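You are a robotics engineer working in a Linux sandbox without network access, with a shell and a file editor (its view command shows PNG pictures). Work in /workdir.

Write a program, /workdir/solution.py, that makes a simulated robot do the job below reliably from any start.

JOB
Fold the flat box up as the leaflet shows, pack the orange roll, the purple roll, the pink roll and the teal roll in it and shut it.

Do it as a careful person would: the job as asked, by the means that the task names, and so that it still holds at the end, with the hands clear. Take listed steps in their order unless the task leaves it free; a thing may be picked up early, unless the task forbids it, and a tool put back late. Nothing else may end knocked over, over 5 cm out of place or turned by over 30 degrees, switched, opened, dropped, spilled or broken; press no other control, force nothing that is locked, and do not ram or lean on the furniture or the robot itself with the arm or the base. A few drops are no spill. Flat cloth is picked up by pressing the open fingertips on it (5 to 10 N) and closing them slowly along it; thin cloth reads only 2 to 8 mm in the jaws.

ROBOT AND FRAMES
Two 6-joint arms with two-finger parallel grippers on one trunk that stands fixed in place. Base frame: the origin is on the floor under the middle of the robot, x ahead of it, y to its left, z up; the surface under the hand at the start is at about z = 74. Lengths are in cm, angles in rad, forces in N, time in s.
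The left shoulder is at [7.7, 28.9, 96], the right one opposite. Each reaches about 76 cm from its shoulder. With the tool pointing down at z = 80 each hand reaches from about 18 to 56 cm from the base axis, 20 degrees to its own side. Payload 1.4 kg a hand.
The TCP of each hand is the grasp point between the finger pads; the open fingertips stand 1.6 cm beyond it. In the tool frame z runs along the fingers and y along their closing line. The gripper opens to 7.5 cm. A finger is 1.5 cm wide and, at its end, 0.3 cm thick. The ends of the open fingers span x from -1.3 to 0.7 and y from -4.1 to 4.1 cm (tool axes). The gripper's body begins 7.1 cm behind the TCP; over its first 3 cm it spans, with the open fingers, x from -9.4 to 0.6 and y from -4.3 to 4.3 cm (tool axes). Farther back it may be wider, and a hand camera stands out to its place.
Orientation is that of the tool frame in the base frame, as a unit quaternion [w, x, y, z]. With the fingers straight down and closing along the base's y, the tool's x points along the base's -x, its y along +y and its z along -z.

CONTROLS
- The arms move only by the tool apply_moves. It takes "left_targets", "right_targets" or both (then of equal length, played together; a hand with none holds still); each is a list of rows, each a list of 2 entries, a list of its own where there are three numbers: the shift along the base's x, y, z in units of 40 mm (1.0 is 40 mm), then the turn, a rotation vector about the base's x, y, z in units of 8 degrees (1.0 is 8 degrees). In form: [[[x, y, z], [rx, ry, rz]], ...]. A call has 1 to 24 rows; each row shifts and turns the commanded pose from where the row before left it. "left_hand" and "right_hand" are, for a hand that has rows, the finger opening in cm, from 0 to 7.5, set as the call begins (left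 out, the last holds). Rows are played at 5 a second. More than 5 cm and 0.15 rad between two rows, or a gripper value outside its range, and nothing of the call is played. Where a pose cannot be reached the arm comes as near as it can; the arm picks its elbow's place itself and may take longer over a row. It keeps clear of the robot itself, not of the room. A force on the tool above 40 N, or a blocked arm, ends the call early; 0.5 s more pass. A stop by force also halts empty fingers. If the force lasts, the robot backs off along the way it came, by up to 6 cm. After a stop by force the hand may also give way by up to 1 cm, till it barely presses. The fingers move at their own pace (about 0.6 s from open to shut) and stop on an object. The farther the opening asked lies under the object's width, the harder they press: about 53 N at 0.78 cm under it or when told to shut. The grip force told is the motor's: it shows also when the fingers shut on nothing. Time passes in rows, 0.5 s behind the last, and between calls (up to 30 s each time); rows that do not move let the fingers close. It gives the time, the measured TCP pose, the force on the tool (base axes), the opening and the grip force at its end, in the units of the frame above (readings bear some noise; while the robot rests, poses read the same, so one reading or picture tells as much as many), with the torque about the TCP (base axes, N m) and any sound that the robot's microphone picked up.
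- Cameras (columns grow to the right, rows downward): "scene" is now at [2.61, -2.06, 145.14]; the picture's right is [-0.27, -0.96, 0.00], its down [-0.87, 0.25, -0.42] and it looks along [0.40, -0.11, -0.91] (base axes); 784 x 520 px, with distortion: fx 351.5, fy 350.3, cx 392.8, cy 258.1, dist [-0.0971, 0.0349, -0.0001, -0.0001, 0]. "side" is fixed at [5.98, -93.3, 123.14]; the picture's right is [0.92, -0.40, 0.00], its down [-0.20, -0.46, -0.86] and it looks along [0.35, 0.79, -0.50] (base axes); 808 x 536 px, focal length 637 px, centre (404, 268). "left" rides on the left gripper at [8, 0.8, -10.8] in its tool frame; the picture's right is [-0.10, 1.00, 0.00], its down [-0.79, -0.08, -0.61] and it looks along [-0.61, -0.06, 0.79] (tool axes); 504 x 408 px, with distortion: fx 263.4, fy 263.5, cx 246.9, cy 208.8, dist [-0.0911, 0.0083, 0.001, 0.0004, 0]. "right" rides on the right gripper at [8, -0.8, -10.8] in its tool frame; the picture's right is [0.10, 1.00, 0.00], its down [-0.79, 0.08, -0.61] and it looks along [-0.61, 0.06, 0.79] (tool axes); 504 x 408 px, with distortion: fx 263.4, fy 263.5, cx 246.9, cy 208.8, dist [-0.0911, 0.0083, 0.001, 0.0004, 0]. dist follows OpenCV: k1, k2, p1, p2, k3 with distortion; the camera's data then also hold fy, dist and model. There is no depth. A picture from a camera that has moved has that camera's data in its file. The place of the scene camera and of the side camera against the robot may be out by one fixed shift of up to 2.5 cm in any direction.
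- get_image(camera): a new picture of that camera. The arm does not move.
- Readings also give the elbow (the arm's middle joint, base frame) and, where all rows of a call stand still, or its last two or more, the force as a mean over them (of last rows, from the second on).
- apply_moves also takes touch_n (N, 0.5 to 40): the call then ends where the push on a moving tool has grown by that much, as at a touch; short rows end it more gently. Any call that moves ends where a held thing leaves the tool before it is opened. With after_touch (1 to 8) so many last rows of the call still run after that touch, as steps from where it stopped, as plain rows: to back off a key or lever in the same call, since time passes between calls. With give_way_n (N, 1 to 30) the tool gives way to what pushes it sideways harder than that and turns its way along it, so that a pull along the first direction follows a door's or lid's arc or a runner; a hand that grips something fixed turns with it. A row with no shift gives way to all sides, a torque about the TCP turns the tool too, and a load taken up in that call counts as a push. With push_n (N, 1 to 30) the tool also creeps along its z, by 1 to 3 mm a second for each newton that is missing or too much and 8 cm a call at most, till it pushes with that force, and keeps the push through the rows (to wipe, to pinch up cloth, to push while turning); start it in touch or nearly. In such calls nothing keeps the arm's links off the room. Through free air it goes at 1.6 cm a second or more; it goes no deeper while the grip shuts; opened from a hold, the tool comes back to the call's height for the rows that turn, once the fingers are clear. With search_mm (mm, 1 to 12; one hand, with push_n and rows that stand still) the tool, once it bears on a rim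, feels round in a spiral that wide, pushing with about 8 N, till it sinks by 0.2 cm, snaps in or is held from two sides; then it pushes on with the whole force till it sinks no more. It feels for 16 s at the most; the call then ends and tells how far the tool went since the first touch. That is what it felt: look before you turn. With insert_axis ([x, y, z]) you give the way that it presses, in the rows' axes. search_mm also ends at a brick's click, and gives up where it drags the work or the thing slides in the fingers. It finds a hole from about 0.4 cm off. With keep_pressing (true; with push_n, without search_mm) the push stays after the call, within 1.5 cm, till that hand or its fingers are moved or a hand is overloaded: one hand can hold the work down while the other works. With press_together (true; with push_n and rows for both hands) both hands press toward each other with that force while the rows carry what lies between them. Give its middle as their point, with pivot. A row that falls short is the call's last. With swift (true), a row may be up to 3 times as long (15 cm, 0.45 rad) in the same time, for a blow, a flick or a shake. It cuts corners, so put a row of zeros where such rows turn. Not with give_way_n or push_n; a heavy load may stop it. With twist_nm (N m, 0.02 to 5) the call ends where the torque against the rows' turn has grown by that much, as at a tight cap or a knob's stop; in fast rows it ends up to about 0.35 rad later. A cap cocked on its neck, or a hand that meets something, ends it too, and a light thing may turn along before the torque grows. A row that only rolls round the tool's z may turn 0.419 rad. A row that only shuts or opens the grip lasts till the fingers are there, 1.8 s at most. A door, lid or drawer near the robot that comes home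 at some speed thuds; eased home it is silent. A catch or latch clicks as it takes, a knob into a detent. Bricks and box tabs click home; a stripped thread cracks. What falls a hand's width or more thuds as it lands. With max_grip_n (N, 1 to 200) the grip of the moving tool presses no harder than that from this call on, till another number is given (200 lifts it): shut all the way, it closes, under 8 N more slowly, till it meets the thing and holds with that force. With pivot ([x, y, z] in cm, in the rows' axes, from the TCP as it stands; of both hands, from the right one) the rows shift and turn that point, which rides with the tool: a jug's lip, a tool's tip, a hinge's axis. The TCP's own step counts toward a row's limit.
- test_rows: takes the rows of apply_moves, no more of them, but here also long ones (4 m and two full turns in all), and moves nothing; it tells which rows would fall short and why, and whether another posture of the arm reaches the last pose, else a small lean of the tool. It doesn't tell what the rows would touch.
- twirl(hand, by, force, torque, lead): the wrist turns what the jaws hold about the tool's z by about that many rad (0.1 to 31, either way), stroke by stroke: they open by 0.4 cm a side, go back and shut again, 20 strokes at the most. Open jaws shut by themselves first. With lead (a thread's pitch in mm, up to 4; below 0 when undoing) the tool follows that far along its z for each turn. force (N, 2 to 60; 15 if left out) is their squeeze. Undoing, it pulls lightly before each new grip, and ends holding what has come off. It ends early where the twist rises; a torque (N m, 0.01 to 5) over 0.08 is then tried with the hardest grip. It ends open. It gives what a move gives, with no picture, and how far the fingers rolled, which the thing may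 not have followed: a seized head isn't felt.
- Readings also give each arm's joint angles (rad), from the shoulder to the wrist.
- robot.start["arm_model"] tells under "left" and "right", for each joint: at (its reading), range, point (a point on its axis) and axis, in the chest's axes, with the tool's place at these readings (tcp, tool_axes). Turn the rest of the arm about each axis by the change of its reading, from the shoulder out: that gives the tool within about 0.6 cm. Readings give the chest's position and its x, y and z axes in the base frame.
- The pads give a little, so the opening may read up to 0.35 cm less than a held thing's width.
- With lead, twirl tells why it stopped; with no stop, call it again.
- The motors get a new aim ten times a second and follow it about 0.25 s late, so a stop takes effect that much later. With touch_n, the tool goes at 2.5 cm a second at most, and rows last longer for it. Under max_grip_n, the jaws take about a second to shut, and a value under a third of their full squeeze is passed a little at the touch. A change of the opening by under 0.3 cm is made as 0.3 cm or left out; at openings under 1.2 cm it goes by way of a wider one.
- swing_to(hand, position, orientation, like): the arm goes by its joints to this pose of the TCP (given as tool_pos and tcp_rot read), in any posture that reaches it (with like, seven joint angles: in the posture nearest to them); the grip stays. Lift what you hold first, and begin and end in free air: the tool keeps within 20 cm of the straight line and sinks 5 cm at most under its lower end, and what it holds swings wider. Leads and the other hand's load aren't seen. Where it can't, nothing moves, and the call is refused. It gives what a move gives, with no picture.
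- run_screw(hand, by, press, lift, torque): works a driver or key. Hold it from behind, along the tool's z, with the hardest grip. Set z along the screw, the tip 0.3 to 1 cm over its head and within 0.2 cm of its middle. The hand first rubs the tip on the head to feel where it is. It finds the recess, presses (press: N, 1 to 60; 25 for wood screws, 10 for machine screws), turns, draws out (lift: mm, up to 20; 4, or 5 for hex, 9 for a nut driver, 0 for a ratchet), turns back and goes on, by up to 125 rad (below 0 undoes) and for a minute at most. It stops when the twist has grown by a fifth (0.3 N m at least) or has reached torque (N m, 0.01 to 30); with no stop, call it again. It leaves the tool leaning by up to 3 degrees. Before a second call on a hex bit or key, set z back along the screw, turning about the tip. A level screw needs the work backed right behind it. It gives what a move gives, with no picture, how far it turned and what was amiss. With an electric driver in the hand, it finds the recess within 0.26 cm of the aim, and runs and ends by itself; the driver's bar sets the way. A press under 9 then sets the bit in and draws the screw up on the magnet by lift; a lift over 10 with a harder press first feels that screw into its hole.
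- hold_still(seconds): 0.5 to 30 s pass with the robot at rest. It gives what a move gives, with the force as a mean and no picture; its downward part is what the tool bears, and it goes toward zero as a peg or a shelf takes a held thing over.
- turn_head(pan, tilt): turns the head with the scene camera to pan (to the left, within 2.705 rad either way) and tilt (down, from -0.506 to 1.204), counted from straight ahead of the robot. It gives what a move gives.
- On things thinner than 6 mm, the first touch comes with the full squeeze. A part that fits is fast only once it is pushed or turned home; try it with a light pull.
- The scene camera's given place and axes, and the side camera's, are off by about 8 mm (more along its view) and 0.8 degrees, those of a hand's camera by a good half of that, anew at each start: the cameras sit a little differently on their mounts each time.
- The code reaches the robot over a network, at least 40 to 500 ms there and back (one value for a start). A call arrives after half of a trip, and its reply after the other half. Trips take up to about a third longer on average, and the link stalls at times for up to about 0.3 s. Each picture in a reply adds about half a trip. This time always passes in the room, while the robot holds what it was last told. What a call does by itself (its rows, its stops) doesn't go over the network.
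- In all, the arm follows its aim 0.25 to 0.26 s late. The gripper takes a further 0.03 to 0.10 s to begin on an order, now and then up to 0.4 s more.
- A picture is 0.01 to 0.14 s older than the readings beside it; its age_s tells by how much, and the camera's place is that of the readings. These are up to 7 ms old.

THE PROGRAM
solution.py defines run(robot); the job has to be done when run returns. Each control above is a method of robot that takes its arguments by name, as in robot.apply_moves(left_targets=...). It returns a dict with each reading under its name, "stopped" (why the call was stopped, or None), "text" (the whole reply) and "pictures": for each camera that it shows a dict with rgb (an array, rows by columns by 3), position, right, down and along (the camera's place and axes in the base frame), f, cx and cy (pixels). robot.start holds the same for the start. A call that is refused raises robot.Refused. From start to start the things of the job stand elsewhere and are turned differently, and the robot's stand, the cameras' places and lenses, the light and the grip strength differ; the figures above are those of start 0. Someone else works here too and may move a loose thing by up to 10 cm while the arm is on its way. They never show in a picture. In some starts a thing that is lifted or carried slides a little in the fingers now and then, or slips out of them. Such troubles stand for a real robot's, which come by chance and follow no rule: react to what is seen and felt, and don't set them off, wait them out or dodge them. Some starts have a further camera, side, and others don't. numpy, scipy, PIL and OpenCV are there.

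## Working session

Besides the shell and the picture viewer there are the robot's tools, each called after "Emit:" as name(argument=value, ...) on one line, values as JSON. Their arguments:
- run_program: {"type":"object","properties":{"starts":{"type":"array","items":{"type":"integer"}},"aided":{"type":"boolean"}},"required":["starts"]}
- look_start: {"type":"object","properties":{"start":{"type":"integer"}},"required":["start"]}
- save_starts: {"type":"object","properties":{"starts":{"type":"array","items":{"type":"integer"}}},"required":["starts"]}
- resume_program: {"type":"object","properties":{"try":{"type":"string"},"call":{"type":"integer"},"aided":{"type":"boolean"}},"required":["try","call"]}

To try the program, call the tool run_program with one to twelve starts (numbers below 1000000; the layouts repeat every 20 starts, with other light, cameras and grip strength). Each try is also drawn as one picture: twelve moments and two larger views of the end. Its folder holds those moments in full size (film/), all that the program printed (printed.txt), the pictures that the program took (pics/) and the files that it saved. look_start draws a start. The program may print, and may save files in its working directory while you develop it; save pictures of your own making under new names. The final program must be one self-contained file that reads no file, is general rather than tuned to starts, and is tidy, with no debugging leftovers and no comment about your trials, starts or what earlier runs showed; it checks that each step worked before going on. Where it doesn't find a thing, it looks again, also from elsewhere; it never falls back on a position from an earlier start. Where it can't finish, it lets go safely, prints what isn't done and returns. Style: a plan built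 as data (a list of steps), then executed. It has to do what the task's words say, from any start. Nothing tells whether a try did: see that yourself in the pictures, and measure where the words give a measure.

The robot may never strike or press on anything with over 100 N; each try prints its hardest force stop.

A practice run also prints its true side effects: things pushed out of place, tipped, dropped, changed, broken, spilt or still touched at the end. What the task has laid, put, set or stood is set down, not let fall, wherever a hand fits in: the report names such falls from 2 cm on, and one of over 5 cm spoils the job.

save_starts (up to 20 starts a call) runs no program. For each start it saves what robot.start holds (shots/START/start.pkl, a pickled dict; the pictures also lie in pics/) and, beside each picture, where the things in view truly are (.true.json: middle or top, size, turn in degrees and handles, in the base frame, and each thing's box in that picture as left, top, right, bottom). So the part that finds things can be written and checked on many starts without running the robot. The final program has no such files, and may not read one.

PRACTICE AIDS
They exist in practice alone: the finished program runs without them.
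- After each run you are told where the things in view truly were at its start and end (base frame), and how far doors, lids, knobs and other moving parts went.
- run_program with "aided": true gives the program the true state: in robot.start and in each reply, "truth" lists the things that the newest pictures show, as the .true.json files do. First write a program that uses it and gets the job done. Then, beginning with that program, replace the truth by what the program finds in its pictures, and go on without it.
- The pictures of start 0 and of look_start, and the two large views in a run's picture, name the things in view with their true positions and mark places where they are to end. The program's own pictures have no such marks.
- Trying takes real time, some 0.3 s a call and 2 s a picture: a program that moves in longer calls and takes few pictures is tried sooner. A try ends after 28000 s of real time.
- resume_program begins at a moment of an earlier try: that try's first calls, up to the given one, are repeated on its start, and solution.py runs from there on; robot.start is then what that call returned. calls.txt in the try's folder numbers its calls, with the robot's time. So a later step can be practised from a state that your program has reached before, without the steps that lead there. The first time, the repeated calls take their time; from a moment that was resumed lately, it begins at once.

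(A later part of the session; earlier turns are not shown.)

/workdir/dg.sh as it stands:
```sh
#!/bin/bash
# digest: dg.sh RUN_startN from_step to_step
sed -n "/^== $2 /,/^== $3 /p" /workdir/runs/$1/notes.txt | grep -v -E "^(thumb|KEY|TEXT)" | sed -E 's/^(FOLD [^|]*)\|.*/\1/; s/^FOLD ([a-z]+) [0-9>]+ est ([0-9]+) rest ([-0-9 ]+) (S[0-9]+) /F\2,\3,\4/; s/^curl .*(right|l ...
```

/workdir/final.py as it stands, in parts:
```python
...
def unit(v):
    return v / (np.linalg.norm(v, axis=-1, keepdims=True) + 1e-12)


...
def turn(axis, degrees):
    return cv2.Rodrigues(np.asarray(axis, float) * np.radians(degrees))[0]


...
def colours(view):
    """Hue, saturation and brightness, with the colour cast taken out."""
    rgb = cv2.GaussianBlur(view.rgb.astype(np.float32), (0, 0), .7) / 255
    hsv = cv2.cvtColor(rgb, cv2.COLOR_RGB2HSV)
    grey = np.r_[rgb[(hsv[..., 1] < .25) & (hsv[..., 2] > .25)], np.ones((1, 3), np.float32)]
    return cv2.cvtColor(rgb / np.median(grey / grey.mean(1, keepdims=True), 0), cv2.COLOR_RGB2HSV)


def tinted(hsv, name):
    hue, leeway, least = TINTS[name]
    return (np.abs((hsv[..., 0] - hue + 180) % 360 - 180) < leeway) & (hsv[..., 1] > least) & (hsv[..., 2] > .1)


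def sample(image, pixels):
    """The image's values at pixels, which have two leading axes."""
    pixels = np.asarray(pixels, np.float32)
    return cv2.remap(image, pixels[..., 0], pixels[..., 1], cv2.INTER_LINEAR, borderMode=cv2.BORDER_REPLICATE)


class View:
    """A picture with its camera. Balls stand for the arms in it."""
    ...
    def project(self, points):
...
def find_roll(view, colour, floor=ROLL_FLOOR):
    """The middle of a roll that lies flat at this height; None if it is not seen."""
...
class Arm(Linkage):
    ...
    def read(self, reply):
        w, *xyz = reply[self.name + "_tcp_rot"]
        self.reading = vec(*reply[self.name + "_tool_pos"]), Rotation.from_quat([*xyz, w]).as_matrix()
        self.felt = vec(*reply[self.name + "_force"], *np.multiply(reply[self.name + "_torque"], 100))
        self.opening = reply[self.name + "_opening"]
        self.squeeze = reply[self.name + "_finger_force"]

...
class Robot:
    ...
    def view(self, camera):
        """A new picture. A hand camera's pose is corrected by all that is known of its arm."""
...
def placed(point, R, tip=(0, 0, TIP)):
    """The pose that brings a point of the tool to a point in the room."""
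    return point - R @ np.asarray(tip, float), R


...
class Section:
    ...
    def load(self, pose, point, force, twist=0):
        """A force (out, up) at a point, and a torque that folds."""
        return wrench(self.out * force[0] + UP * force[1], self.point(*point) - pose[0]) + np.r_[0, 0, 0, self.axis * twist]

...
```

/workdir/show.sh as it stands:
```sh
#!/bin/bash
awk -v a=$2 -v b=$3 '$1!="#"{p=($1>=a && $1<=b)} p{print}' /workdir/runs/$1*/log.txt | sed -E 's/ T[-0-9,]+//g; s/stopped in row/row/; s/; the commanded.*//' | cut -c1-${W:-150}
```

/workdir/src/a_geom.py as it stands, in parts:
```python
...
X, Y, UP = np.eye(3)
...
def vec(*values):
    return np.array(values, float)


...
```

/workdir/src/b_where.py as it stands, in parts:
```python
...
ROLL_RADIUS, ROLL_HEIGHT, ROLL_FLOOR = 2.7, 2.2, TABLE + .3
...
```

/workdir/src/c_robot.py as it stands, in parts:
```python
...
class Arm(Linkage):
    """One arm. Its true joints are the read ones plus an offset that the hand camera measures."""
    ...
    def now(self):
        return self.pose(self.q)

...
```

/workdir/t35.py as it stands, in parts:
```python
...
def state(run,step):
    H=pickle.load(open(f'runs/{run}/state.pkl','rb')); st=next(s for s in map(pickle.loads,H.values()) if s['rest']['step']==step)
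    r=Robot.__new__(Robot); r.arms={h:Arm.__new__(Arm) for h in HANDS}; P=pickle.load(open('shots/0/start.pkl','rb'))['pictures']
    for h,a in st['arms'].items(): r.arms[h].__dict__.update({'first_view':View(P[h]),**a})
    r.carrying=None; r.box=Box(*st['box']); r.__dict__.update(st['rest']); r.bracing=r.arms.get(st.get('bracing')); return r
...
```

View /workdir/v/m.png

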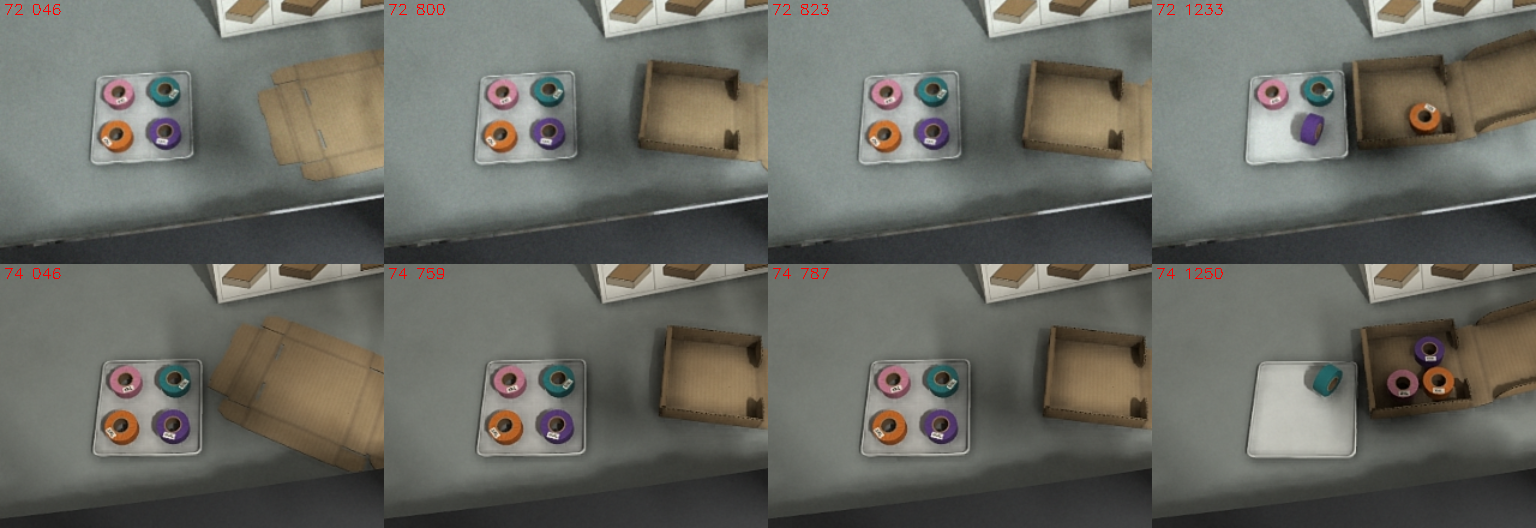

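```bash
cd /workdir && python3 - <<'E'
import cv2,numpy as np,glob,re
for s,lo in ((72,1050),(74,1090)):
    fs=sorted([f for f in glob.glob(f'runs/114_start{s}/pics/*.png') if lo<=int(re.findall(r'(\d+)_\w+\.png',f)[0])<1236 and 'scene' not in f],key=lambda f:int(re.findall(r'(\d+)_\w+\.png',f)[0]))
    ims=[]
    for f in fs:
        im=cv2.resize(cv2.imread(f),None,fx=.6,fy=.6,interpolation=cv2.INTER_AREA); cv2.putText(im,f'{s} '+f.split('/')[-1][:-4],(3,14),0,.5,(0,255,255),1); ims.append(im)
    ims+=[ims[0]*0]*(-len(ims)%5)
    cv2.imwrite(f'v/m{s}.png',np.vstack([np.hstack(ims[k:k+5]) for k in range(0,len(ims),5)]))
cv2.imwrite('v/m.png',np.vstack([cv2.imread('v/m72.png'),cv2.imread('v/m74.png')]))
E
W=200 ./dg.sh 114_start72 12 17; W=200 ./dg.sh 114_start74 12 19
```

```text
== 12 call 762;F9,10,S25;F11,11,S8;F21,30,S10;curl 3 10 1 -20.0 50.0 1.2;vantage 0.5;856 measured fwg72/67 B36,-22,-19 d0.6,-0.3,-0.9;vantage 0.5;887 measured fwg90/86 B36,-22,-20 d0.7,-0.4,-0.8;887 done 263s cpu 22 B36,-22,-20 d0.7,-0.4,-0.8;
== 13 call 887;room 0 1 [ 39. -12. 0.];slide;F10,14,S25;F16,32,S8;curl -1.5 10 1 -15.0 50.0 0.9;vantage 0.7;988 measured nwg71/67 B39,-13,-5 d0.6,-0.2,-0.9;vantage 0.6;1017 measured nwg89/85 B40,-13,-3 d0.4,-0.5,-0.4;1017 done 243s cpu 27 B40,-13,-3 d0.4,-0.5,-0.4;
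== 14 call 1017;F11,19,S25;F13,20,S8;F14,40,S10;back right 0 20 -1 63 0.9;brace left [-0. 1. 0.3] [ 0.7 -0.4 -0.7];1120 back bw27/22 flap53/57 B40,-12,-3 d0.1,-1.1,-0.6;1121 done 260s cpu 21 flap53/49 B40,-12,-3 d0.0,-0.3,-0.3;
== 15 call 1121;pack orange right 7 255 90;1148 done 69s cpu 6 B40,-12,-3 d0.3,-0.2,-0.1;
== 16 call 1148;pack purple right -7 45 90;FAILED the fingers missed the purple roll;1157 failed B40,-12,-3 d0.3,-0.2,-0.1;FAILED the purple roll cannot be seen;1171 failed flap53/57 B40,-12,-3 d0.6,-0.4,-1.4;FAILED the purple roll cannot be seen;1181 failed B40,-12,-3 d0.5,-0.5,-1.4;FAILED the purple roll cannot be seen;1191 failed B40,-12,-3 d0.5,-0.5,-1.3;FAILED the purple roll cannot be seen;1201 failed B40,-12,-3 d0.5,-0.5,-1.3;FAILED the purple roll cannot be seen;1211 failed B40,-12,-3 d0.3,-0.6,-1.3;FAILED the purple roll cannot be seen;1221 failed B40,-12,-3 d0.4,-0.6,-1.3;1221 done 1830s cpu 943 B40,-12,-3 d0.4,-0.6,-1.3;

== 12 call 727;F1,4,S25;F11,12,S20;F20,31,S8;curl 3 10 1 -20.0 55.0 1.1;vantage 0.5;820 measured fwg74/69 B34,-22,-17 d0.7,1.0,0.4;vantage 0.6;855 measured fwg88/82 B33,-22,-17 d0.6,1.1,0.9;vantage 0.6;885 measured fwg92/86 B33,-22,-17 d0.7,0.9,1.1;885 done 278s cpu 24 B33,-22,-17 d0.7,0.9,1.1;
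== 13 call 885;room 0 1 [ 39. -12. 0.];slide;F5,8,S25;F16,14,S8;curl -1.5 10 1 -15.0 50.0 0.9;vantage 0.7;978 measured nwg71/68 B39,-11,-2 d0.4,1.1,1.2;vantage 0.6;1005 measured nwg89/85 B40,-11,0 d0.2,0.6,1.1;1005 done 220s cpu 21 B40,-11,0 d0.2,0.6,1.1;
== 14 call 1005;F1,4,S25;F16,15,S20;back right 0 20 -1 63 0.9;brace left [-0. 1. 0.3] [ 0.7 -0.4 -0.7];1087 back bw21/22 flap56/57 B39,-11,-1 d0.1,1.4,0.1;1088 done 183s cpu 15 flap56/53 B39,-11,-1 d0.2,1.5,0.8;
== 15 call 1088;pack orange right 0 45 90;1114 done 62s cpu 7 B39,-11,-1 d-0.1,0.9,0.8;
== 16 call 1114;pack purple right -7 45 60;1137 done 49s cpu 5 B39,-11,-1 d-0.2,1.1,1.3;
== 17 call 1137;pack pink left -28 0 345;1162 done 47s cpu 4 B40,-11,-1 d0.3,1.2,1.2;
== 18 call 1162;pack teal right -21 45 135;FAILED the fingers missed the teal roll;1174 failed B40,-11,-1 d0.3,1.2,1.2;FAILED the teal roll cannot be seen;1188 failed flap56/57 B40,-11,-1 d0.6,0.4,1.5;FAILED the teal roll cannot be seen;1198 failed B40,-11,-1 d0.7,0.5,1.4;FAILED the teal roll cannot be seen;1208 failed B40,-11,-1 d0.7,0.5,1.4;FAILED the teal roll cannot be seen;1218 failed B40,-11,-1 d0.7,0.6,1.4;FAILED the teal roll cannot be seen;1228 failed B40,-11,-1 d0.7,0.6,1.4;FAILED the teal roll cannot be seen;1238 failed B40,-11,-1 d0.6,0.5,1.4;1238 done 1887s cpu 1014 B40,-11,-1 d0.6,0.5,1.4;
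```

View /workdir/v/m.png

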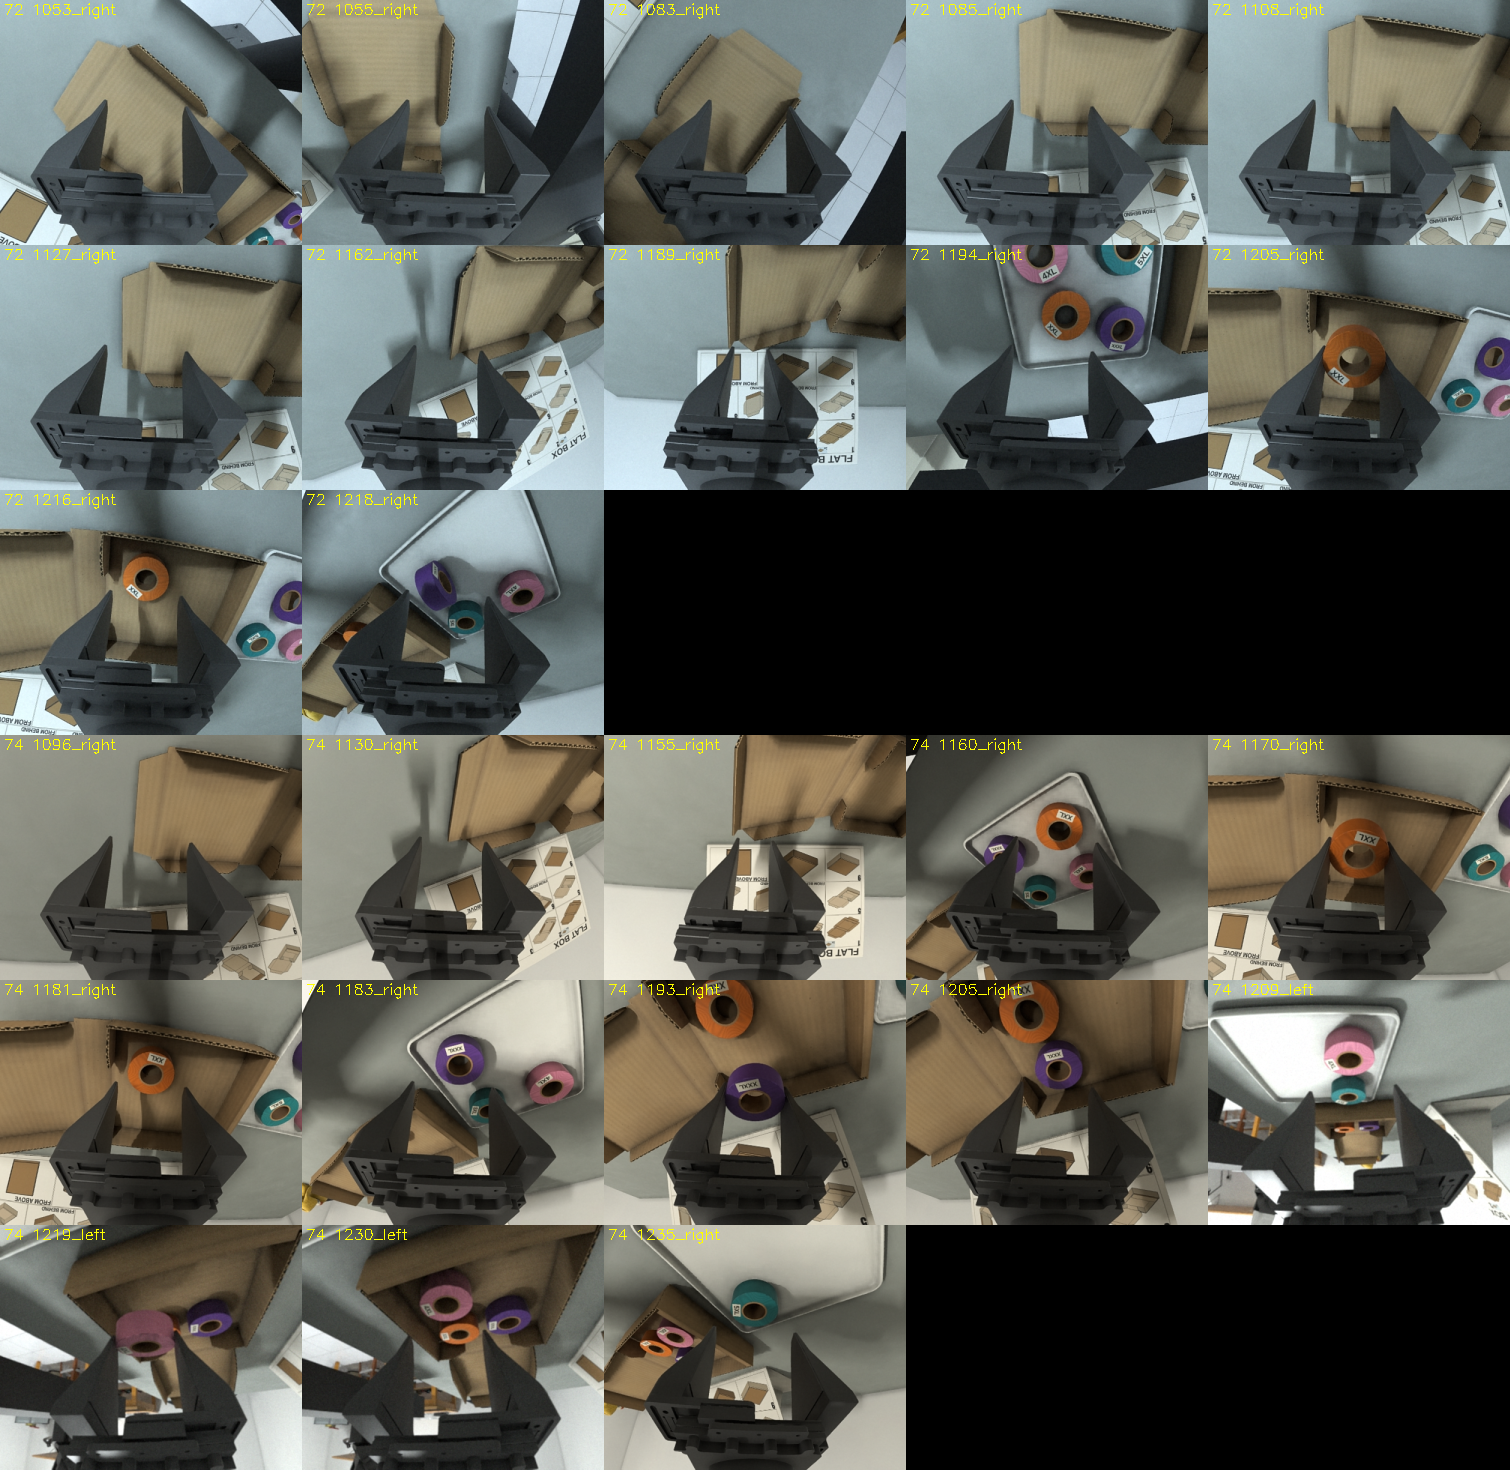

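```bash
cd /workdir && W=190 ./show.sh 114_start72 1122 1134; for s in 61 62 63 68 72 74 75 76 77; do echo "-- $s"; grep -E "^# pack|carry:1854|askew" runs/114_start$s/log.txt | sed -E 's/ T[-0-9,]+//g; s/ r[-0-9,]+//; s/carry:1854 //; s/^# //' | cut -c1-70 | tr '\n' ';'; echo; done; sed -n 80,200p devbot.py; cat e42.py common.py | head -60
```

```text
1122 travel:931 L24 e4.9,-3.5,2.2 r-2,-2,-1 F-1,-1,-2 o7.4g0 d6/0.05/0.19 | 
1123 travel:931 L8 e0.3,-0.2,0.2 r0,0,0 F2,0,2 o7.4g0 | 
1124 travel:931 R24 e7.1,-8.5,3.4 r6,0,-30 F-3,-4,-1 o7.4g0 d12/0.55/0.32 | 
1125 travel:931 R7 e-0.5,0.1,0.2 r0,0,0 F-4,-8,0 o7.4g0 | 
1127 lower:860 R7 e-0.3,0.6,0.2 r0,0,0 F1,5,-1 o7.4g0 | 
1128 lower:860 R3 e-0.2,0.8,0.2 r0,0,0 F2,6,0 o7.4g0 | 
1129 lower:860 R3 e-0.2,0.6,-0.1 r1,0,0 F3,7,-1 o7.4g0 | 
1130 lower:860 R3 e-0.4,0.2,0.3 r0,0,0 F-1,-1,2 o7.4g0 | 
1131 lower:860 R3 e-0.3,0.4,1.2 r0,0,0 F-4,-5,2 o7.4g0 | 
1132 lower:860 R4 e-0.2,0.6,0.4 r0,0,0 F-1,1,4 o7.4g0 | 
1133 carry:1854 R7 e-0.1,0.7,0.4 r0,0,0 F-1,0,3 o5.3g17 | 
1134 rise:866 R6 e0.0,0.5,0.3 r1,-1,0 F0,0,-2 o5.3g17 | 
-- 61
pack orange right -21 90 60;1075 R7 e-0.3,-0.2,-0.3 F-1,-2,3 o5.3g20 | ;askew [ 0.61 -0.35] False;pack purple right 0 45 105;1099 R7 e-0.2,-0.2,-0.4 F-1,-1,3 o5.3g20 | ;askew [0.49 0.13] False;pack pink left -28 0 345;1124 L7 e-0.1,0.0,-0.1 F0,0,3 o5.3g20 | ;askew [-0.01 -0.03] False;pack teal right -21 75 135;1150 R7 e0.0,-0.2,-0.2 F-1,-1,0 o5.3g17 | ;askew [0.62 0.63] False;
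-- 62
pack orange left -28 0 75;1754 L7 e0.1,-0.1,0.1 F0,0,4 o5.2g17 | ;askew [-0.41  0.11] False;pack purple right -7 135 105;1781 R7 e-0.2,0.5,-0.7 F-1,1,6 o5.3g18 | ;askew [0.87 0.22] False;pack pink left -28 0 0;1806 L7 e0.3,0.1,0.2 F1,1,6 o5.3g17 | ;askew [-0.    0.24] False;pack teal right -21 75 150;1831 R7 e-0.2,0.6,-0.7 F-3,-2,3 o5.3g17 | ;askew [0.14 0.23] False;
-- 63
pack orange left -35 0 60;pack orange left -35 120 60;1025 L7 e0.2,-0.2,0.1 F0,-1,4 o5.2g17 | ;askew [-0.45  0.26] False;pack purple right -35 120 75;1051 R7 e0.0,0.2,0.1 F-1,-1,4 o5.3g16 | ;askew [0. 0.] True;pack pink left -28 0 345;1076 L7 e0.1,0.1,0.1 F0,1,4 o5.3g16 | ;askew [0.06 0.24] False;pack teal left -28 0 30;1100 L7 e0.0,0.0,0.1 F0,0,4 o5.2g18 | ;askew [-0.04  0.08] False;
-- 68
pack orange right 0 45 75;1256 R7 e-0.1,-0.2,0.1 F0,0,4 o5.3g16 | ;askew [ 0.15 -0.04] False;pack purple right 0 75 90;1279 R7 e0.0,-0.1,0.1 F0,0,4 o5.3g16 | ;askew [ 0.11 -0.  ] False;pack pink left -28 0 345;1304 L7 e-0.2,0.3,-0.4 F0,0,5 o5.3g17 | ;askew [-0.04 -0.16] False;pack teal right -21 30 135;1330 R7 e-0.2,0.0,-0.2 F0,0,3 o5.3g16 | ;askew [0.27 0.27] False;
-- 72
pack orange right 7 255 90;1133 R7 e-0.1,0.7,0.4 F-1,0,3 o5.3g17 | ;askew [-0.06  0.  ] False;pack purple right -7 45 90;1157 R7 e-0.5,0.0,0.2 F-3,-2,3 o2.6g17 | ;
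-- 74
pack orange right 0 45 90;1100 R7 e0.1,0.1,0.0 F-3,-3,2 o5.3g16 | ;askew [0.16 0.  ] False;pack purple right -7 45 60;1123 R7 e0.5,0.0,0.0 F0,0,5 o5.3g16 | ;askew [ 0.07 -0.04] False;pack pink left -28 0 345;1148 L7 e-0.2,-0.1,-0.1 F1,0,4 o5.2g16 | ;askew [0.07 0.27] False;pack teal right -21 45 135;1174 R7 e0.6,0.6,0.1 F0,0,5 o2.2g16 | ;
-- 75
pack orange right 0 45 90;1174 R7 e0.0,0.2,0.3 F-3,-4,2 o5.3g20 | ;askew [-0.02  0.  ] False;pack purple right -7 45 60;1197 R7 e0.1,0.2,0.2 F0,1,5 o5.3g17 | ;askew [-0.09  0.05] False;pack pink right 14 30 15;1221 R7 e-0.2,0.0,-0.2 F-1,0,0 o5.3g21 | ;askew [ 0.11 -0.42] False;pack teal right -7 30 45;1244 R7 e0.0,0.0,0.0 F-1,0,4 o5.3g18 | ;askew [ 0.04 -0.04] False;
-- 76
pack orange right 0 45 75;1119 R7 e0.1,0.1,0.3 F-2,-2,2 o5.3g16 | ;askew [-0.05  0.01] False;pack purple right 0 30 90;pack purple right 0 45 90;1150 R7 e-0.2,-0.1,-0.1 F0,1,4 o5.3g20 | ;askew [ 0.32 -0.  ] False;pack pink left -28 0 345;1175 L7 e-0.4,0.1,-0.5 F0,0,4 o5.3g19 | ;askew [0.03 0.1 ] False;pack teal right -21 45 135;1201 R7 e-0.2,-0.1,-0.2 F1,0,4 o5.3g21 | ;askew [0.3 0.3] False;
-- 77
pack orange left -28 0 75;1105 L7 e-0.3,0.2,-0.4 F-1,0,3 o5.3g16 | ;askew [ 0.17 -0.05] False;pack purple right -7 30 90;1131 R7 e0.0,0.0,-0.1 F0,0,4 o5.3g16 | ;askew [0.13 0.  ] False;pack pink left -28 0 345;1156 L7 e-0.2,0.4,-0.2 F0,0,4 o5.3g16 | ;askew [-0.01 -0.02] False;pack teal right -21 90 135;1182 R7 e-0.1,0.0,-0.1 F-3,0,4 o5.3g16 | ;askew [0.29 0.29] False;
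Robot.take=take
def note(*a): print(*a,file=open('notes.txt','a')); print('#',*a,file=open('log.txt','a'))
def snap(r,fit,name=None):
    view,box=fit.view,fit.box
    s=1.3; im=cv2.resize(view.rgb[:,:,::-1],None,fx=s,fy=s); P,N,O=card_edges(view,box)
    if len(P):
        off,ok=edge_offsets(view,P,N,3)
        for u,o,k in zip(view.project(P),off,ok): cv2.circle(im,tuple(int(v) for v in (u+.5)*s),1,(0,255,0) if k and abs(o)<1.5 else (0,0,255),-1)
    cv2.imwrite(f'fit_{r.api.n:04d}{name or ""}.jpg',im)
def trace(*a): print('#',*a,file=open('log.txt','a'))
TT={}
def T1(cut,roll,total=None,slipped=0):
    r,arm=cut.robot,cut.arm
    if 'flat box' not in r.api.T: TT['o'].append(f'| {roll:.0f}:{total} o{arm.opening:.2f} g{arm.squeeze:.0f} F{arm.felt[2]:.0f}'); return
    t=truebox(r); d=(t.place-TT.setdefault('b',t.place))[:2]
    TT['o'].append(f'| {roll:.0f}:{"+".join("%.0f"%t.angles[n] for n in cut.chain)} o{arm.opening:.1f} g{arm.squeeze:.0f} F{arm.felt[:3]@cut.out:.0f},{arm.felt[2]:.0f}'+(f' c{arm.felt[3:]@cut.axis/max(arm.felt[2],5):.0f}' if total is None else '')+(f' b{d@cut.out[:2]:.1f}' if np.abs(d).max()>.15 else ''))
def T0(cut,roll,S): TT.clear(); TT['o']=[f'S{S}']; T1(cut,roll)
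def T2(cut,reached): note('FOLD',SHORT[cut.chain[-1]],f'{cut.rests.sum():.0f}>{reached:.0f}','est %.0f'%sum(cut.robot.box.angles[n] for n in cut.chain),'rest',*("%.0f"%truebox(cut.robot).angles[n] for n in cut.chain if 'flat box' in cut.robot.api.T),*TT['o'])
RESUME=""
def run(robot):
    import time
    r=boot(robot)
    for k in range(getattr(r,'step',0),len(PLAN)):
        r.step=k; save(r); t=time.time(); c=time.process_time()
        note('==',k,PLAN[k][0],'call',r.api.n)
        if k==globals().get('UNTIL'): return
        try: ok=attempt(r,*PLAN[k])
        except Exception: note(traceback.format_exc()); print(traceback.format_exc()[-600:]); return
        check(r,f'done {time.time()-t:.0f}s cpu {time.process_time()-c:.0f}')
        if not ok: print('Not done from step',k,PLAN[k][0]); break
    else: print('all done')
    try: clear_hands(r)
    except Failed as e: print(e)
```

```bash
cd /workdir && cat src/a_geom.py
```

```text
import contextlib
import copy
import itertools

import cv2
import numpy as np
from scipy.spatial.transform import Rotation

# ---------------------------------------------------------------- geometry
# Lengths are in cm. Hinge angles and leans are in degrees, joint angles in radians.

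TABLE = 74.0
X, Y, UP = np.eye(3)
HANDS = ("left", "right")


class Failed(Exception):
    """A step did not work."""


def vec(*values):
    return np.array(values, float)


def unit(v):
    return v / (np.linalg.norm(v, axis=-1, keepdims=True) + 1e-12)


def sin(degrees):
    return np.sin(np.radians(degrees))


def cos(degrees):
    return np.cos(np.radians(degrees))


def turn(axis, degrees):
    return cv2.Rodrigues(np.asarray(axis, float) * np.radians(degrees))[0]


def rotation_vector(R):
    return Rotation.from_matrix(R).as_rotvec()


def about(k, radians):
    """Rotations about base axis k, for an array of angles."""
    i, j = (k + 1) % 3, (k + 2) % 3
    R = np.zeros(np.shape(radians) + (3, 3))
    R[..., k, k] = 1
    R[..., i, i] = R[..., j, j] = np.cos(radians)
    R[..., j, i] = np.sin(radians)
    R[..., i, j] = -R[..., j, i]
    return R


def between(a, b, t):
    """The pose a share t of the way from pose a to pose b."""
    return a[0] + (b[0] - a[0]) * t, cv2.Rodrigues(rotation_vector(b[1] @ a[1].T) * t)[0] @ a[1]


# ---------------------------------------------------------------- the arms' shape

SHOULDER, UPPER_ARM, FOREARM, WRIST = vec(2, 0, 0), vec(0, 0, 26.4), vec(24.5, 0, 6), vec(7.4, 0, 0)
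WRIST_TO_TCP = vec(4.4, 0, 16.63)
TOOL_AT_ZERO = np.array([[0, 0, 1.0], [0, 1, 0], [-1, 0, 0]])
LOWEST = vec(-2.58, -1.536, -1.536, -1.536, -1.536, -2.059)
HIGHEST = vec(2.58, 2.059, 1.483, 1.536, 1.536, 2.059)
STRETCHED = vec(0, 0, .52, 0, 0, 0)     # plans keep this far from the lowest angles, where the elbow is straight
TIP = 1.8
WIDE = 7.4

# Balls (x, y, z, radius; tool axes) that cover a finger, counted from its pad, and the rest of the hand.
FINGER_BALLS = np.array([(x, y, z, r) for xs, y, z, r in (
    ((0,), .2, 1.0, .8), ((-.3, -1.6), .3, -.3, 1.0), ((-.4, -2.1, -3.5), .5, -2.0, 1.25),
    ((-.6, -3, -5.2), .9, -3.9, 1.5), ((-.7, -3.2, -5.7, -8), 1.2, -5.9, 1.7)) for x in xs])
HAND_BALLS = np.array([(x, y, -8.3, 2.4) for x in (-1.4, -4.4, -7.4) for y in (-2.4, 2.4)]
                      + [(-4.4, 0, z, 3.3) for z in (-10.5, -13.5, -16.5)]
                      + [(1, 0, -12.3, 1.5), (3.5, 0, -12.3, 1.5), (6, 0, -12.3, 1.5), (8.6, 0, -12.1, 2.4)])
LINK_RADII = vec(4.2, 4.2, 4.2, 4.2, 4.2, 4.2, 4.2, 4.2, 4.6, 5.4, 4.4)
UPPER_BALLS = slice(2 * len(FINGER_BALLS), 2 * len(FINGER_BALLS) + 4)


class Linkage:
    """Kinematics of one arm. Joints are counted from the pose with the upper arm up and the hand ahead."""

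    def __init__(self, base):
        self.base = base

    def frames(self, q):
        """Joint places, joint axes and the tool's pose."""
        yaw = about(2, q[..., 0])
        upper, fore, pitch = (yaw @ about(1, q[..., 1:n].sum(-1)) for n in (2, 3, 4))
        R = pitch @ about(2, q[..., 4]) @ about(0, q[..., 5]) @ TOOL_AT_ZERO
        shoulder = self.base + yaw @ SHOULDER
        elbow = shoulder + upper @ UPPER_ARM
        bend = elbow + fore @ FOREARM
        wrist = bend + pitch @ WRIST
        places = np.stack([self.base + 0 * wrist, shoulder, elbow, bend, wrist, wrist], -2)
        axes = np.stack([yaw[..., 2], yaw[..., 1], yaw[..., 1], yaw[..., 1], pitch[..., 2], R[..., 2]], -2)
        return places, axes, wrist + R @ WRIST_TO_TCP, R

    def pose(self, q):
        return self.frames(q)[2:]

    def jacobian(self, q, point=None):
        places, axes, p, _ = self.frames(q)
        return np.vstack([np.cross(axes, (p if point is None else point) - places).T, axes.T])

    def joints(self, p, R):
        """The joints for a pose; beyond its length the arm is stretched toward it."""
        w = p - R @ WRIST_TO_TCP - self.base
        yaw = np.arctan2(w[..., 1], w[..., 0])
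        M = about(2, -yaw) @ R @ TOOL_AT_ZERO.T
        pitch = np.arctan2(-M[..., 2, 0], M[..., 0, 0])
        out = np.hypot(w[..., 0], w[..., 1]) - SHOULDER[0] - WRIST[0] * np.cos(pitch)
        up = w[..., 2] + WRIST[0] * np.sin(pitch)
        a, b = UPPER_ARM[2], np.linalg.norm(FOREARM)
        c = (out ** 2 + up ** 2 - a * a - b * b) / (2 * a * b)
        bend = np.arccos(np.clip(c, -1, .99))
        shoulder = np.arctan2(out, up) - np.arctan2(b * np.sin(bend), a + b * np.cos(bend))
        elbow = bend - np.arctan2(FOREARM[0], FOREARM[2])
        return np.stack([yaw, shoulder, elbow, pitch - shoulder - elbow,
                         np.arcsin(np.clip(M[..., 1, 0], -1, 1)), np.arctan2(-M[..., 1, 2], M[..., 1, 1])], -1)

    def balls(self, q, opening):
        """Centres and radii of balls that cover the arm: the fingers first, the camera last."""
        places, axes, p, R = self.frames(q)
        shoulder, elbow, bend, wrist = (places[..., k, :] for k in (1, 2, 3, 4))
        crook = elbow + about(2, q[..., 0]) @ about(1, q[..., 1] + q[..., 2]) @ vec(3, 0, 5.5)
        links = [shoulder + (elbow - shoulder) * t for t in (0, .25, .5, .75, 1)]
        links += [crook + (bend - crook) * t for t in (0, .25, .5, .75, 1)] + [wrist + 6.8 * axes[..., 4, :]]
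        finger = FINGER_BALLS + [0, opening / 2, 0, 0]
        hand = np.vstack([finger, finger * [1, -1, 1, 1], HAND_BALLS])
        on_hand = p[..., None, :] + hand[:, :3] @ np.swapaxes(R, -1, -2)
        n = 2 * len(finger)
        centres = np.concatenate([on_hand[..., :n, :], np.stack(links, -2), on_hand[..., n:, :]], -2)
        return centres, np.r_[hand[:n, 3], LINK_RADII, hand[n:, 3]]


# ---------------------------------------------------------------- the box's shape
# Box axes: the origin is in the middle of the base, on the table; y points to the front wall,
# x to the side that is called far.

HALF = 0.15


def mirrored(outline):
    return [(-x, y) for x, y in outline[::-1]]


SIDE = [(8.15, -8.3), (12.07, -8.3), (12.07, 8.3), (8.15, 8.3)]
FRONT_EAR = [(8.38, 8.3), (11.9, 8.3), (11.9, 11.45), (10.95, 13.3), (8.38, 13.3)]
BACK_EAR = [(8.38, -12.9), (10.95, -12.9), (11.9, -11.1), (11.9, -8.3), (8.38, -8.3)]
WING = [(7.7, -28.25), (10.8, -27.05), (10.8, -16.5), (10.3, -15.4), (9.4, -14.3), (8.5, -13.6), (7.7, -13.25)]
SLOTS = [[(x, 7.85), (x + 3.6, 7.85), (x + 3.6, 8.2), (x, 8.2)] for x in (-6.3, 2.7)]

# Each panel on the flat blank: its parent, the middle of its crease, the way it points from there,
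# its outline (counter-clockwise) and which sides of that outline are cut edges.
PANELS = {
    "base": (None, None, None, [(-8.15, -8.66), (8.15, -8.66), (8.15, 8.67), (-8.15, 8.67)], ()),
    "far side": ("base", (8.15, 0), X, SIDE, (1,)),
    "near side": ("base", (-8.15, 0), -X, mirrored(SIDE), (1,)),
    "far front ear": ("far side", (10.15, 8.3), Y, FRONT_EAR, (1, 2, 3, 4)),
    "near front ear": ("near side", (-10.15, 8.3), Y, mirrored(FRONT_EAR), (0, 1, 2, 4)),
    "far back ear": ("far side", (10.15, -8.3), -Y, BACK_EAR, (0, 1, 2, 4)),
    "near back ear": ("near side", (-10.15, -8.3), -Y, mirrored(BACK_EAR), (1, 2, 3, 4)),
    "front wall": ("base", (0, 8.67), Y, [(-8.2, 8.67), (8.2, 8.67), (8.2, 12.56), (-8.2, 12.56)], (1, 3)),
    "wall top": ("front wall", (0, 12.56), Y, [(-7.85, 12.56), (7.85, 12.56), (7.85, 13.24), (-7.85, 13.24)], (1, 3)),
    "inner wall": ("wall top", (0, 13.24), Y, [(-7.85, 13.24), (7.85, 13.24), (7.55, 16.95), (-7.55, 16.95)], (1, 2, 3)),
    "back wall": ("base", (0, -8.66), -Y, [(-8.15, -12.58), (8.15, -12.58), (8.15, -8.66), (-8.15, -8.66)], (1, 3)),
    "lid": ("back wall", (0, -12.58), -Y, [(-7.7, -28.85), (7.7, -28.85), (7.7, -12.58), (-7.7, -12.58)], ()),
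    "far wing": ("lid", (7.7, -21.5), X, WING, (0, 1, 2, 3, 4, 5)),
    "near wing": ("lid", (-7.7, -21.5), -X, mirrored(WING), (0, 1, 2, 3, 4, 5)),
    "flap": ("lid", (0, -28.85), -Y, [(-6.05, -31.95), (6.05, -31.95), (7.2, -28.85), (-7.2, -28.85)], (0, 1, 3)),
}
NAMES = list(PANELS)


def family(name):
    """A panel and all that hang on it."""
    return [name] + [n for child in NAMES if PANELS[child][0] == name for n in family(child)]


def panel_planes():
    """Each panel as the planes (normal, offset) round it, its two faces first, and which of them are cut."""
    planes, cut = np.zeros((len(NAMES), 9, 4)), np.zeros((len(NAMES), 9), bool)
    planes[:] = (0, 0, 1, HALF)
    planes[:, 1] = (0, 0, -1, HALF)
    for k, name in enumerate(NAMES):
        outline = np.array(PANELS[name][3])
        along = unit(np.roll(outline, -1, 0) - outline)
        normal = np.c_[along[:, 1], -along[:, 0]]
        planes[k, 2:2 + len(outline)] = np.c_[normal, np.zeros(len(outline)), (normal * outline).sum(1)]
        cut[k, [2 + i for i in PANELS[name][4]]] = True
    return planes, cut


def edge_points(step=0.4):
    """Points on both rims of all edges but the tabs', with their tangents and their panels' numbers."""
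    edges = [(k, PANELS[n][3], i) for k, n in enumerate(NAMES) for i in range(len(PANELS[n][3]))]
    edges += [(0, slot[::-1], i) for slot in SLOTS for i in (0, 2)]
    points, tangents, owners = [], [], []
    for k, outline, i in edges:
        a, b = vec(*outline[i], 0), vec(*outline[(i + 1) % len(outline)], 0)
        length = np.linalg.norm(b - a)
        count = max(1, int((length - .4) / step))
        for t in (np.arange(count) + .5) / count * (length - .4) + .2:
            point = a + unit(b - a) * t
            for z in () if point[1] > 16.9 and 2.6 < abs(point[0]) < 6.4 else (HALF, -HALF):
                points.append(point + UP * z)
                tangents.append(unit(b - a))
                owners.append(k)
    return np.array(points), np.array(tangents), np.array(owners)


def outline_points(corners):
    corners = np.pad(corners, ((0, 0), (0, 1)))
    return np.linspace(corners, np.roll(corners, -1, 0), 4, endpoint=False, axis=1).reshape(-1, 3)


OUTLINES = {name: outline_points(PANELS[name][3]) for name in NAMES}
PLANES, CUT = panel_planes()
EDGE_POINTS, EDGE_TANGENTS, EDGE_OWNERS = edge_points()


class Box:
    """Where the box lies (x, y, heading) and how far each crease is folded."""

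    def __init__(self, place, angles=None):
        self.place = np.array(place, float)
        self.angles = dict(angles or {name: 0.0 for name in NAMES[1:]})
        self.R = turn(UP, self.place[2])
        self.origin = vec(*self.place[:2], TABLE)
        frames = {"base": (self.R, self.origin + UP * HALF)}
        for name in NAMES[1:]:
            parent, crease, way = PANELS[name][:3]
            R, shift = frames[parent]
            Q, crease = turn(np.cross(way, UP), self.angles[name]), vec(*crease, 0)
            frames[name] = R @ Q, shift + R @ (crease - Q @ crease)
        self.turns, self.shifts = (np.array([frames[n][i] for n in NAMES]) for i in (0, 1))

    def folded(self, changes):
        return Box(self.place, {**self.angles, **changes})

    def at(self, point):
        """A point in box axes, in the base frame."""
        return self.origin + np.asarray(point, float) @ self.R.T

    def local(self, place):
        """A place on the table, in box axes."""
        return (place[:2] - self.place[:2]) @ self.R[:2, :2]

    def on(self, name, point):
        """A point of a panel, given as on the flat blank, in the base frame."""
        k = NAMES.index(name)
        return self.shifts[k] + np.asarray(point, float) @ self.turns[k].T

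    def crease(self, name):
        """The middle and the axis of a panel's crease."""
        _, middle, way = PANELS[name][:3]
        return self.on(name, vec(*middle, 0)), self.turns[NAMES.index(name)] @ np.cross(way, UP)

    def planes(self):
        normals = PLANES[..., :3] @ self.turns.transpose(0, 2, 1)
        return normals, PLANES[..., 3] + (normals * self.shifts[:, None]).sum(-1)

    def distances(self, points):
        """About how far points are from each panel."""
        normals, offsets = self.planes()
        out = (points @ normals.reshape(-1, 3).T).reshape(points.shape[:-1] + offsets.shape) - offsets
        return np.hypot(np.maximum(out[..., :2].max(-1), 0), np.maximum(out[..., 2:].max(-1), 0))

    def cast(self, eye, rays):
        """What rays meet (0 nothing, 1 a cut edge, 2 a face of the card) and how far away."""
        normals, offsets = self.planes()
        slope = (rays @ normals.reshape(-1, 3).T).reshape((-1,) + offsets.shape) + 1e-12
        t = (offsets - normals @ eye) / slope
        entry = np.where(slope < 0, t, -np.inf)
        depth = entry.max(-1)
        depth[(depth > np.where(slope > 0, t, np.inf).min(-1)) | (depth < 0)] = np.inf
        rows, first = np.arange(len(rays)), depth.argmin(1)
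        depth, plane = depth[rows, first], entry[rows, first].argmax(1)
        kind = np.where(np.isinf(depth), 0, np.where(CUT[first, plane], 1, 2))
        spot = (eye + rays * np.where(kind > 0, depth, 0)[:, None] - self.origin) @ self.R
        for slot in SLOTS:
            kind[(first == 0) & ((spot[:, :2] > slot[0]) & (spot[:, :2] < slot[2])).all(1)] = 1
        return kind, depth
```

```bash
cd /workdir && cat mk.sh && cat > t42.py <<'E'
import pickle,json,glob,re,sys,cv2,numpy as np
src=''.join(open(f).read() for f in sorted(glob.glob('src/[a-y]_*.py')))
exec(src); note=trace=lambda *a:None
np.set_printoptions(precision=2,suppress=True,linewidth=200)
def pic(f):
    d=json.load(open(f[:-4]+'.json')); d['rgb']=cv2.imread(f)[:,:,::-1].copy(); return d
def score_at(view,colour,floor):
    m=find_roll(view,colour,floor)
    if m is None: return 0,None
    mask=cv2.GaussianBlur(tinted(colours(view),colour).astype(np.float32),(0,0),1)
    ring=np.array([turn(UP,a)@X for a in range(0,360,8)]); middle=vec(*m,floor)
    rim=ROLL_RADIUS*ring+ROLL_HEIGHT*UP*(ring@(view.eye-middle)<ROLL_RADIUS)[:,None]
    i,o=(sample(mask,view.project((middle+rim+k*.1*ring)[None])) for k in(-1,1))
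    return (i-o).mean(),m
if __name__=='__main__':
  for s in sys.argv[1:]:
    H=pickle.load(open(f'runs/{s}/state.pkl','rb')); H=[pickle.loads(v) for k,v in sorted(H.items())]
    fs=sorted(glob.glob(f'runs/{s}/pics/*.png'),key=lambda f:int(re.findall(r'(\d+)_\w+\.png',f)[0]))
    calls=[l.split() for l in open(f'runs/{s}/calls.txt')]
    tpic={json.load(open(f[:-4]+'.json')).get('time_s',None):f for f in fs[-3:]}
    print(json.load(open(fs[-1][:-4]+'.json')).keys()); print(len(fs),sum(c[-1]=='get_image' for c in calls)); break
E
python3 t42.py 114_start74
```

```text
#!/bin/bash
cd /workdir; cat src/[a-y]_*.py devbot.py common.py $1 > solution.py; python3 -m py_compile solution.py
dict_keys(['position', 'right', 'down', 'along', 'f', 'cx', 'cy', 'fy', 'dist', 'model', 'age_s'])
111 107
```

```bash
cd /workdir && export OMP_NUM_THREADS=1 OPENBLAS_NUM_THREADS=1 && cat > t43.py <<'E'
from t42 import *
def pictures(s):
    fs=sorted(glob.glob(f'runs/{s}/pics/*.png'),key=lambda f:int(re.findall(r'(\d+)_\w+\.png',f)[0]))
    fs=[f for f in fs if not f.split('/')[-1].startswith('000_')]
    calls=[int(l.split()[0]) for l in open(f'runs/{s}/calls.txt') if l.split()[-1]=='get_image']
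    return dict(zip(calls,fs))
def states(s): return [pickle.loads(v) for k,v in sorted(pickle.load(open(f'runs/{s}/state.pkl','rb')).items())]
def handview(f,st):
    h=re.findall(r'_(\w+)\.png',f.split('/')[-1])[0]; arm=Arm.__new__(Arm); arm.__dict__.update(st['arms'][h]); view=View(pic(f))
    place,axes=arm.camera; arm.reading=placed(view.eye,view.R@axes.T,place); arm.felt=np.zeros(6); p,R=arm.now
    view.eye,view.R=p+R@(place+np.median(arm.mounts,0)),R@axes
    return view,arm
if __name__=='__main__':
  for s in sys.argv[1:]:
    P,S=pictures(s),states(s); log=open(f'runs/{s}/log.txt').read().split('\n')
    for i,l in enumerate(log):
        if l.startswith('# pack'):
            colour=l.split()[2]; n=next(int(x.split()[0]) for x in log[i:] if x[0]!='#'); n=min(k for k in P if k>n); st=[x for x in S if x['n']<n][-1]
            view,arm=handview(P[n],st); floors=ROLL_FLOOR+np.arange(-2,2.1,.25); r=[score_at(view,colour,f) for f in floors]; k=int(np.argmax([x[0] for x in r]))
            m0=find_roll(view,colour)
            if m0 is None: print(s,l,'none'); continue
            R=arm.now[1]; d=np.r_[r[k][1]-m0,0]
            print(s[-2:],l[7:],P[n].split('/')[-1],f'floor {floors[k]-ROLL_FLOOR:+.2f} score {r[k][0]:.2f}/{r[8][0]:.2f} shift x {d@unit(R[:,0]*[1,1,0]):.2f} y {d@R[:,1]:.2f} moved',m0-st['rest']['rolls'][colour])
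E
python3 t43.py 114_start{61,62,63,68,72,74,75,76,77}
```

```text
61 orange right -21 90 60 1134_right.png floor +0.00 score 0.63/0.63 shift x 0.00 y 0.00 moved [1.16 0.39]
61 purple right 0 45 105 1159_right.png floor -0.50 score 0.64/0.54 shift x -0.22 y 0.04 moved [-0.21  0.15]
61 pink left -28 0 345 1184_left.png floor -0.25 score 0.51/0.40 shift x -0.27 y 0.06 moved [-0.53 -0.61]
61 teal right -21 75 135 1210_right.png floor +0.00 score 0.65/0.65 shift x 0.00 y 0.00 moved [1.07 0.52]
62 orange left -28 0 75 1818_left.png floor -0.50 score 0.65/0.34 shift x -0.56 y -0.01 moved [0.2  0.43]
62 purple right -7 135 105 1846_right.png floor +0.25 score 0.73/0.71 shift x 0.15 y 0.01 moved [0.35 0.29]
62 pink left -28 0 0 1871_left.png floor -0.25 score 0.57/0.43 shift x -0.32 y 0.00 moved [-0.08 -0.22]
62 teal right -21 75 150 1896_right.png floor +0.25 score 0.66/0.57 shift x 0.30 y -0.04 moved [0.93 0.04]
63 orange left -35 0 60 1075_left.png floor -0.25 score 0.57/0.43 shift x -0.40 y -0.02 moved [ 2.91 -1.03]
63 orange left -35 120 60 1081_left.png floor +0.25 score 0.59/0.52 shift x 0.38 y 0.06 moved [ 3.71 -1.14]
63 purple right -35 120 75 1107_right.png floor +0.50 score 0.66/0.35 shift x 0.69 y -0.00 moved [0.43 0.52]
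63 pink left -28 0 345 1133_left.png floor +0.00 score 0.58/0.58 shift x 0.00 y 0.00 moved [-0.97  0.01]
63 teal left -28 0 30 1157_left.png floor -0.50 score 0.57/0.40 shift x -0.56 y 0.00 moved [0.92 0.25]
68 orange right 0 45 75 1319_right.png floor -0.50 score 0.67/0.48 shift x -0.30 y 0.07 moved [-0.13  0.1 ]
68 purple right 0 75 90 1342_right.png floor -0.50 score 0.63/0.54 shift x -0.24 y 0.08 moved [ 0.06 -0.18]
68 pink left -28 0 345 1368_left.png floor -0.25 score 0.54/0.53 shift x -0.34 y -0.00 moved [ 0.28 -0.74]
68 teal right -21 30 135 1394_right.png floor -0.25 score 0.58/0.48 shift x -0.22 y 0.01 moved [-0.05  0.09]
72 orange right 7 255 90 1194_right.png floor +0.00 score 0.66/0.66 shift x 0.00 y 0.00 moved [ 2.25 -1.62]
72 purple right -7 45 90 1218_right.png floor +0.75 score 0.25/0.15 shift x 0.58 y 0.19 moved [ 0.38 -2.32]
74 orange right 0 45 90 1160_right.png floor +0.00 score 0.65/0.65 shift x 0.00 y 0.00 moved [0.47 0.03]
74 purple right -7 45 60 1183_right.png floor +0.00 score 0.67/0.67 shift x 0.00 y 0.00 moved [0.29 0.91]
74 pink left -28 0 345 1209_left.png floor -0.50 score 0.57/0.27 shift x -0.57 y -0.05 moved [-0.51 -0.1 ]
74 teal right -21 45 135 1235_right.png floor +0.00 score 0.60/0.60 shift x 0.00 y 0.00 moved [ 0.66 -0.45]
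75 orange right 0 45 90 1235_right.png floor -0.50 score 0.65/0.44 shift x -0.25 y 0.01 moved [-0.15  0.04]
75 purple right -7 45 60 1258_right.png floor -0.50 score 0.68/0.54 shift x -0.29 y 0.03 moved [0.12 0.48]
75 pink right 14 30 15 1282_right.png floor +0.00 score 0.66/0.66 shift x 0.00 y 0.00 moved [0.2  0.14]
75 teal right -7 30 45 1306_right.png floor -0.50 score 0.61/0.49 shift x -0.32 y 0.08 moved [ 0.23 -0.03]
76 orange right 0 45 75 1178_right.png floor -0.25 score 0.66/0.56 shift x -0.13 y 0.01 moved [ 0.64 -0.31]
76 purple right 0 30 90 1201_right.png floor +0.25 score 0.71/0.60 shift x -0.00 y -0.01 moved [-0.49  6.58]
76 purple right 0 45 90 1209_right.png floor -0.25 score 0.65/0.58 shift x -0.12 y 0.03 moved [-0.26  6.9 ]
76 pink left -28 0 345 1234_left.png floor +0.00 score 0.55/0.55 shift x 0.00 y 0.00 moved [0.54 0.27]
76 teal right -21 45 135 1261_right.png floor +0.00 score 0.67/0.67 shift x 0.00 y 0.00 moved [0.04 0.02]
77 orange left -28 0 75 1164_left.png floor -0.50 score 0.64/0.24 shift x -0.55 y -0.01 moved [0.45 0.19]
77 purple right -7 30 90 1191_right.png floor +0.00 score 0.69/0.69 shift x 0.00 y 0.00 moved [ 0.31 -0.56]
77 pink left -28 0 345 1216_left.png floor -0.25 score 0.60/0.51 shift x -0.30 y -0.02 moved [-0.04  0.07]
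77 teal right -21 90 135 1242_right.png floor +0.00 score 0.59/0.59 shift x 0.00 y 0.00 moved [0.98 0.38]
```

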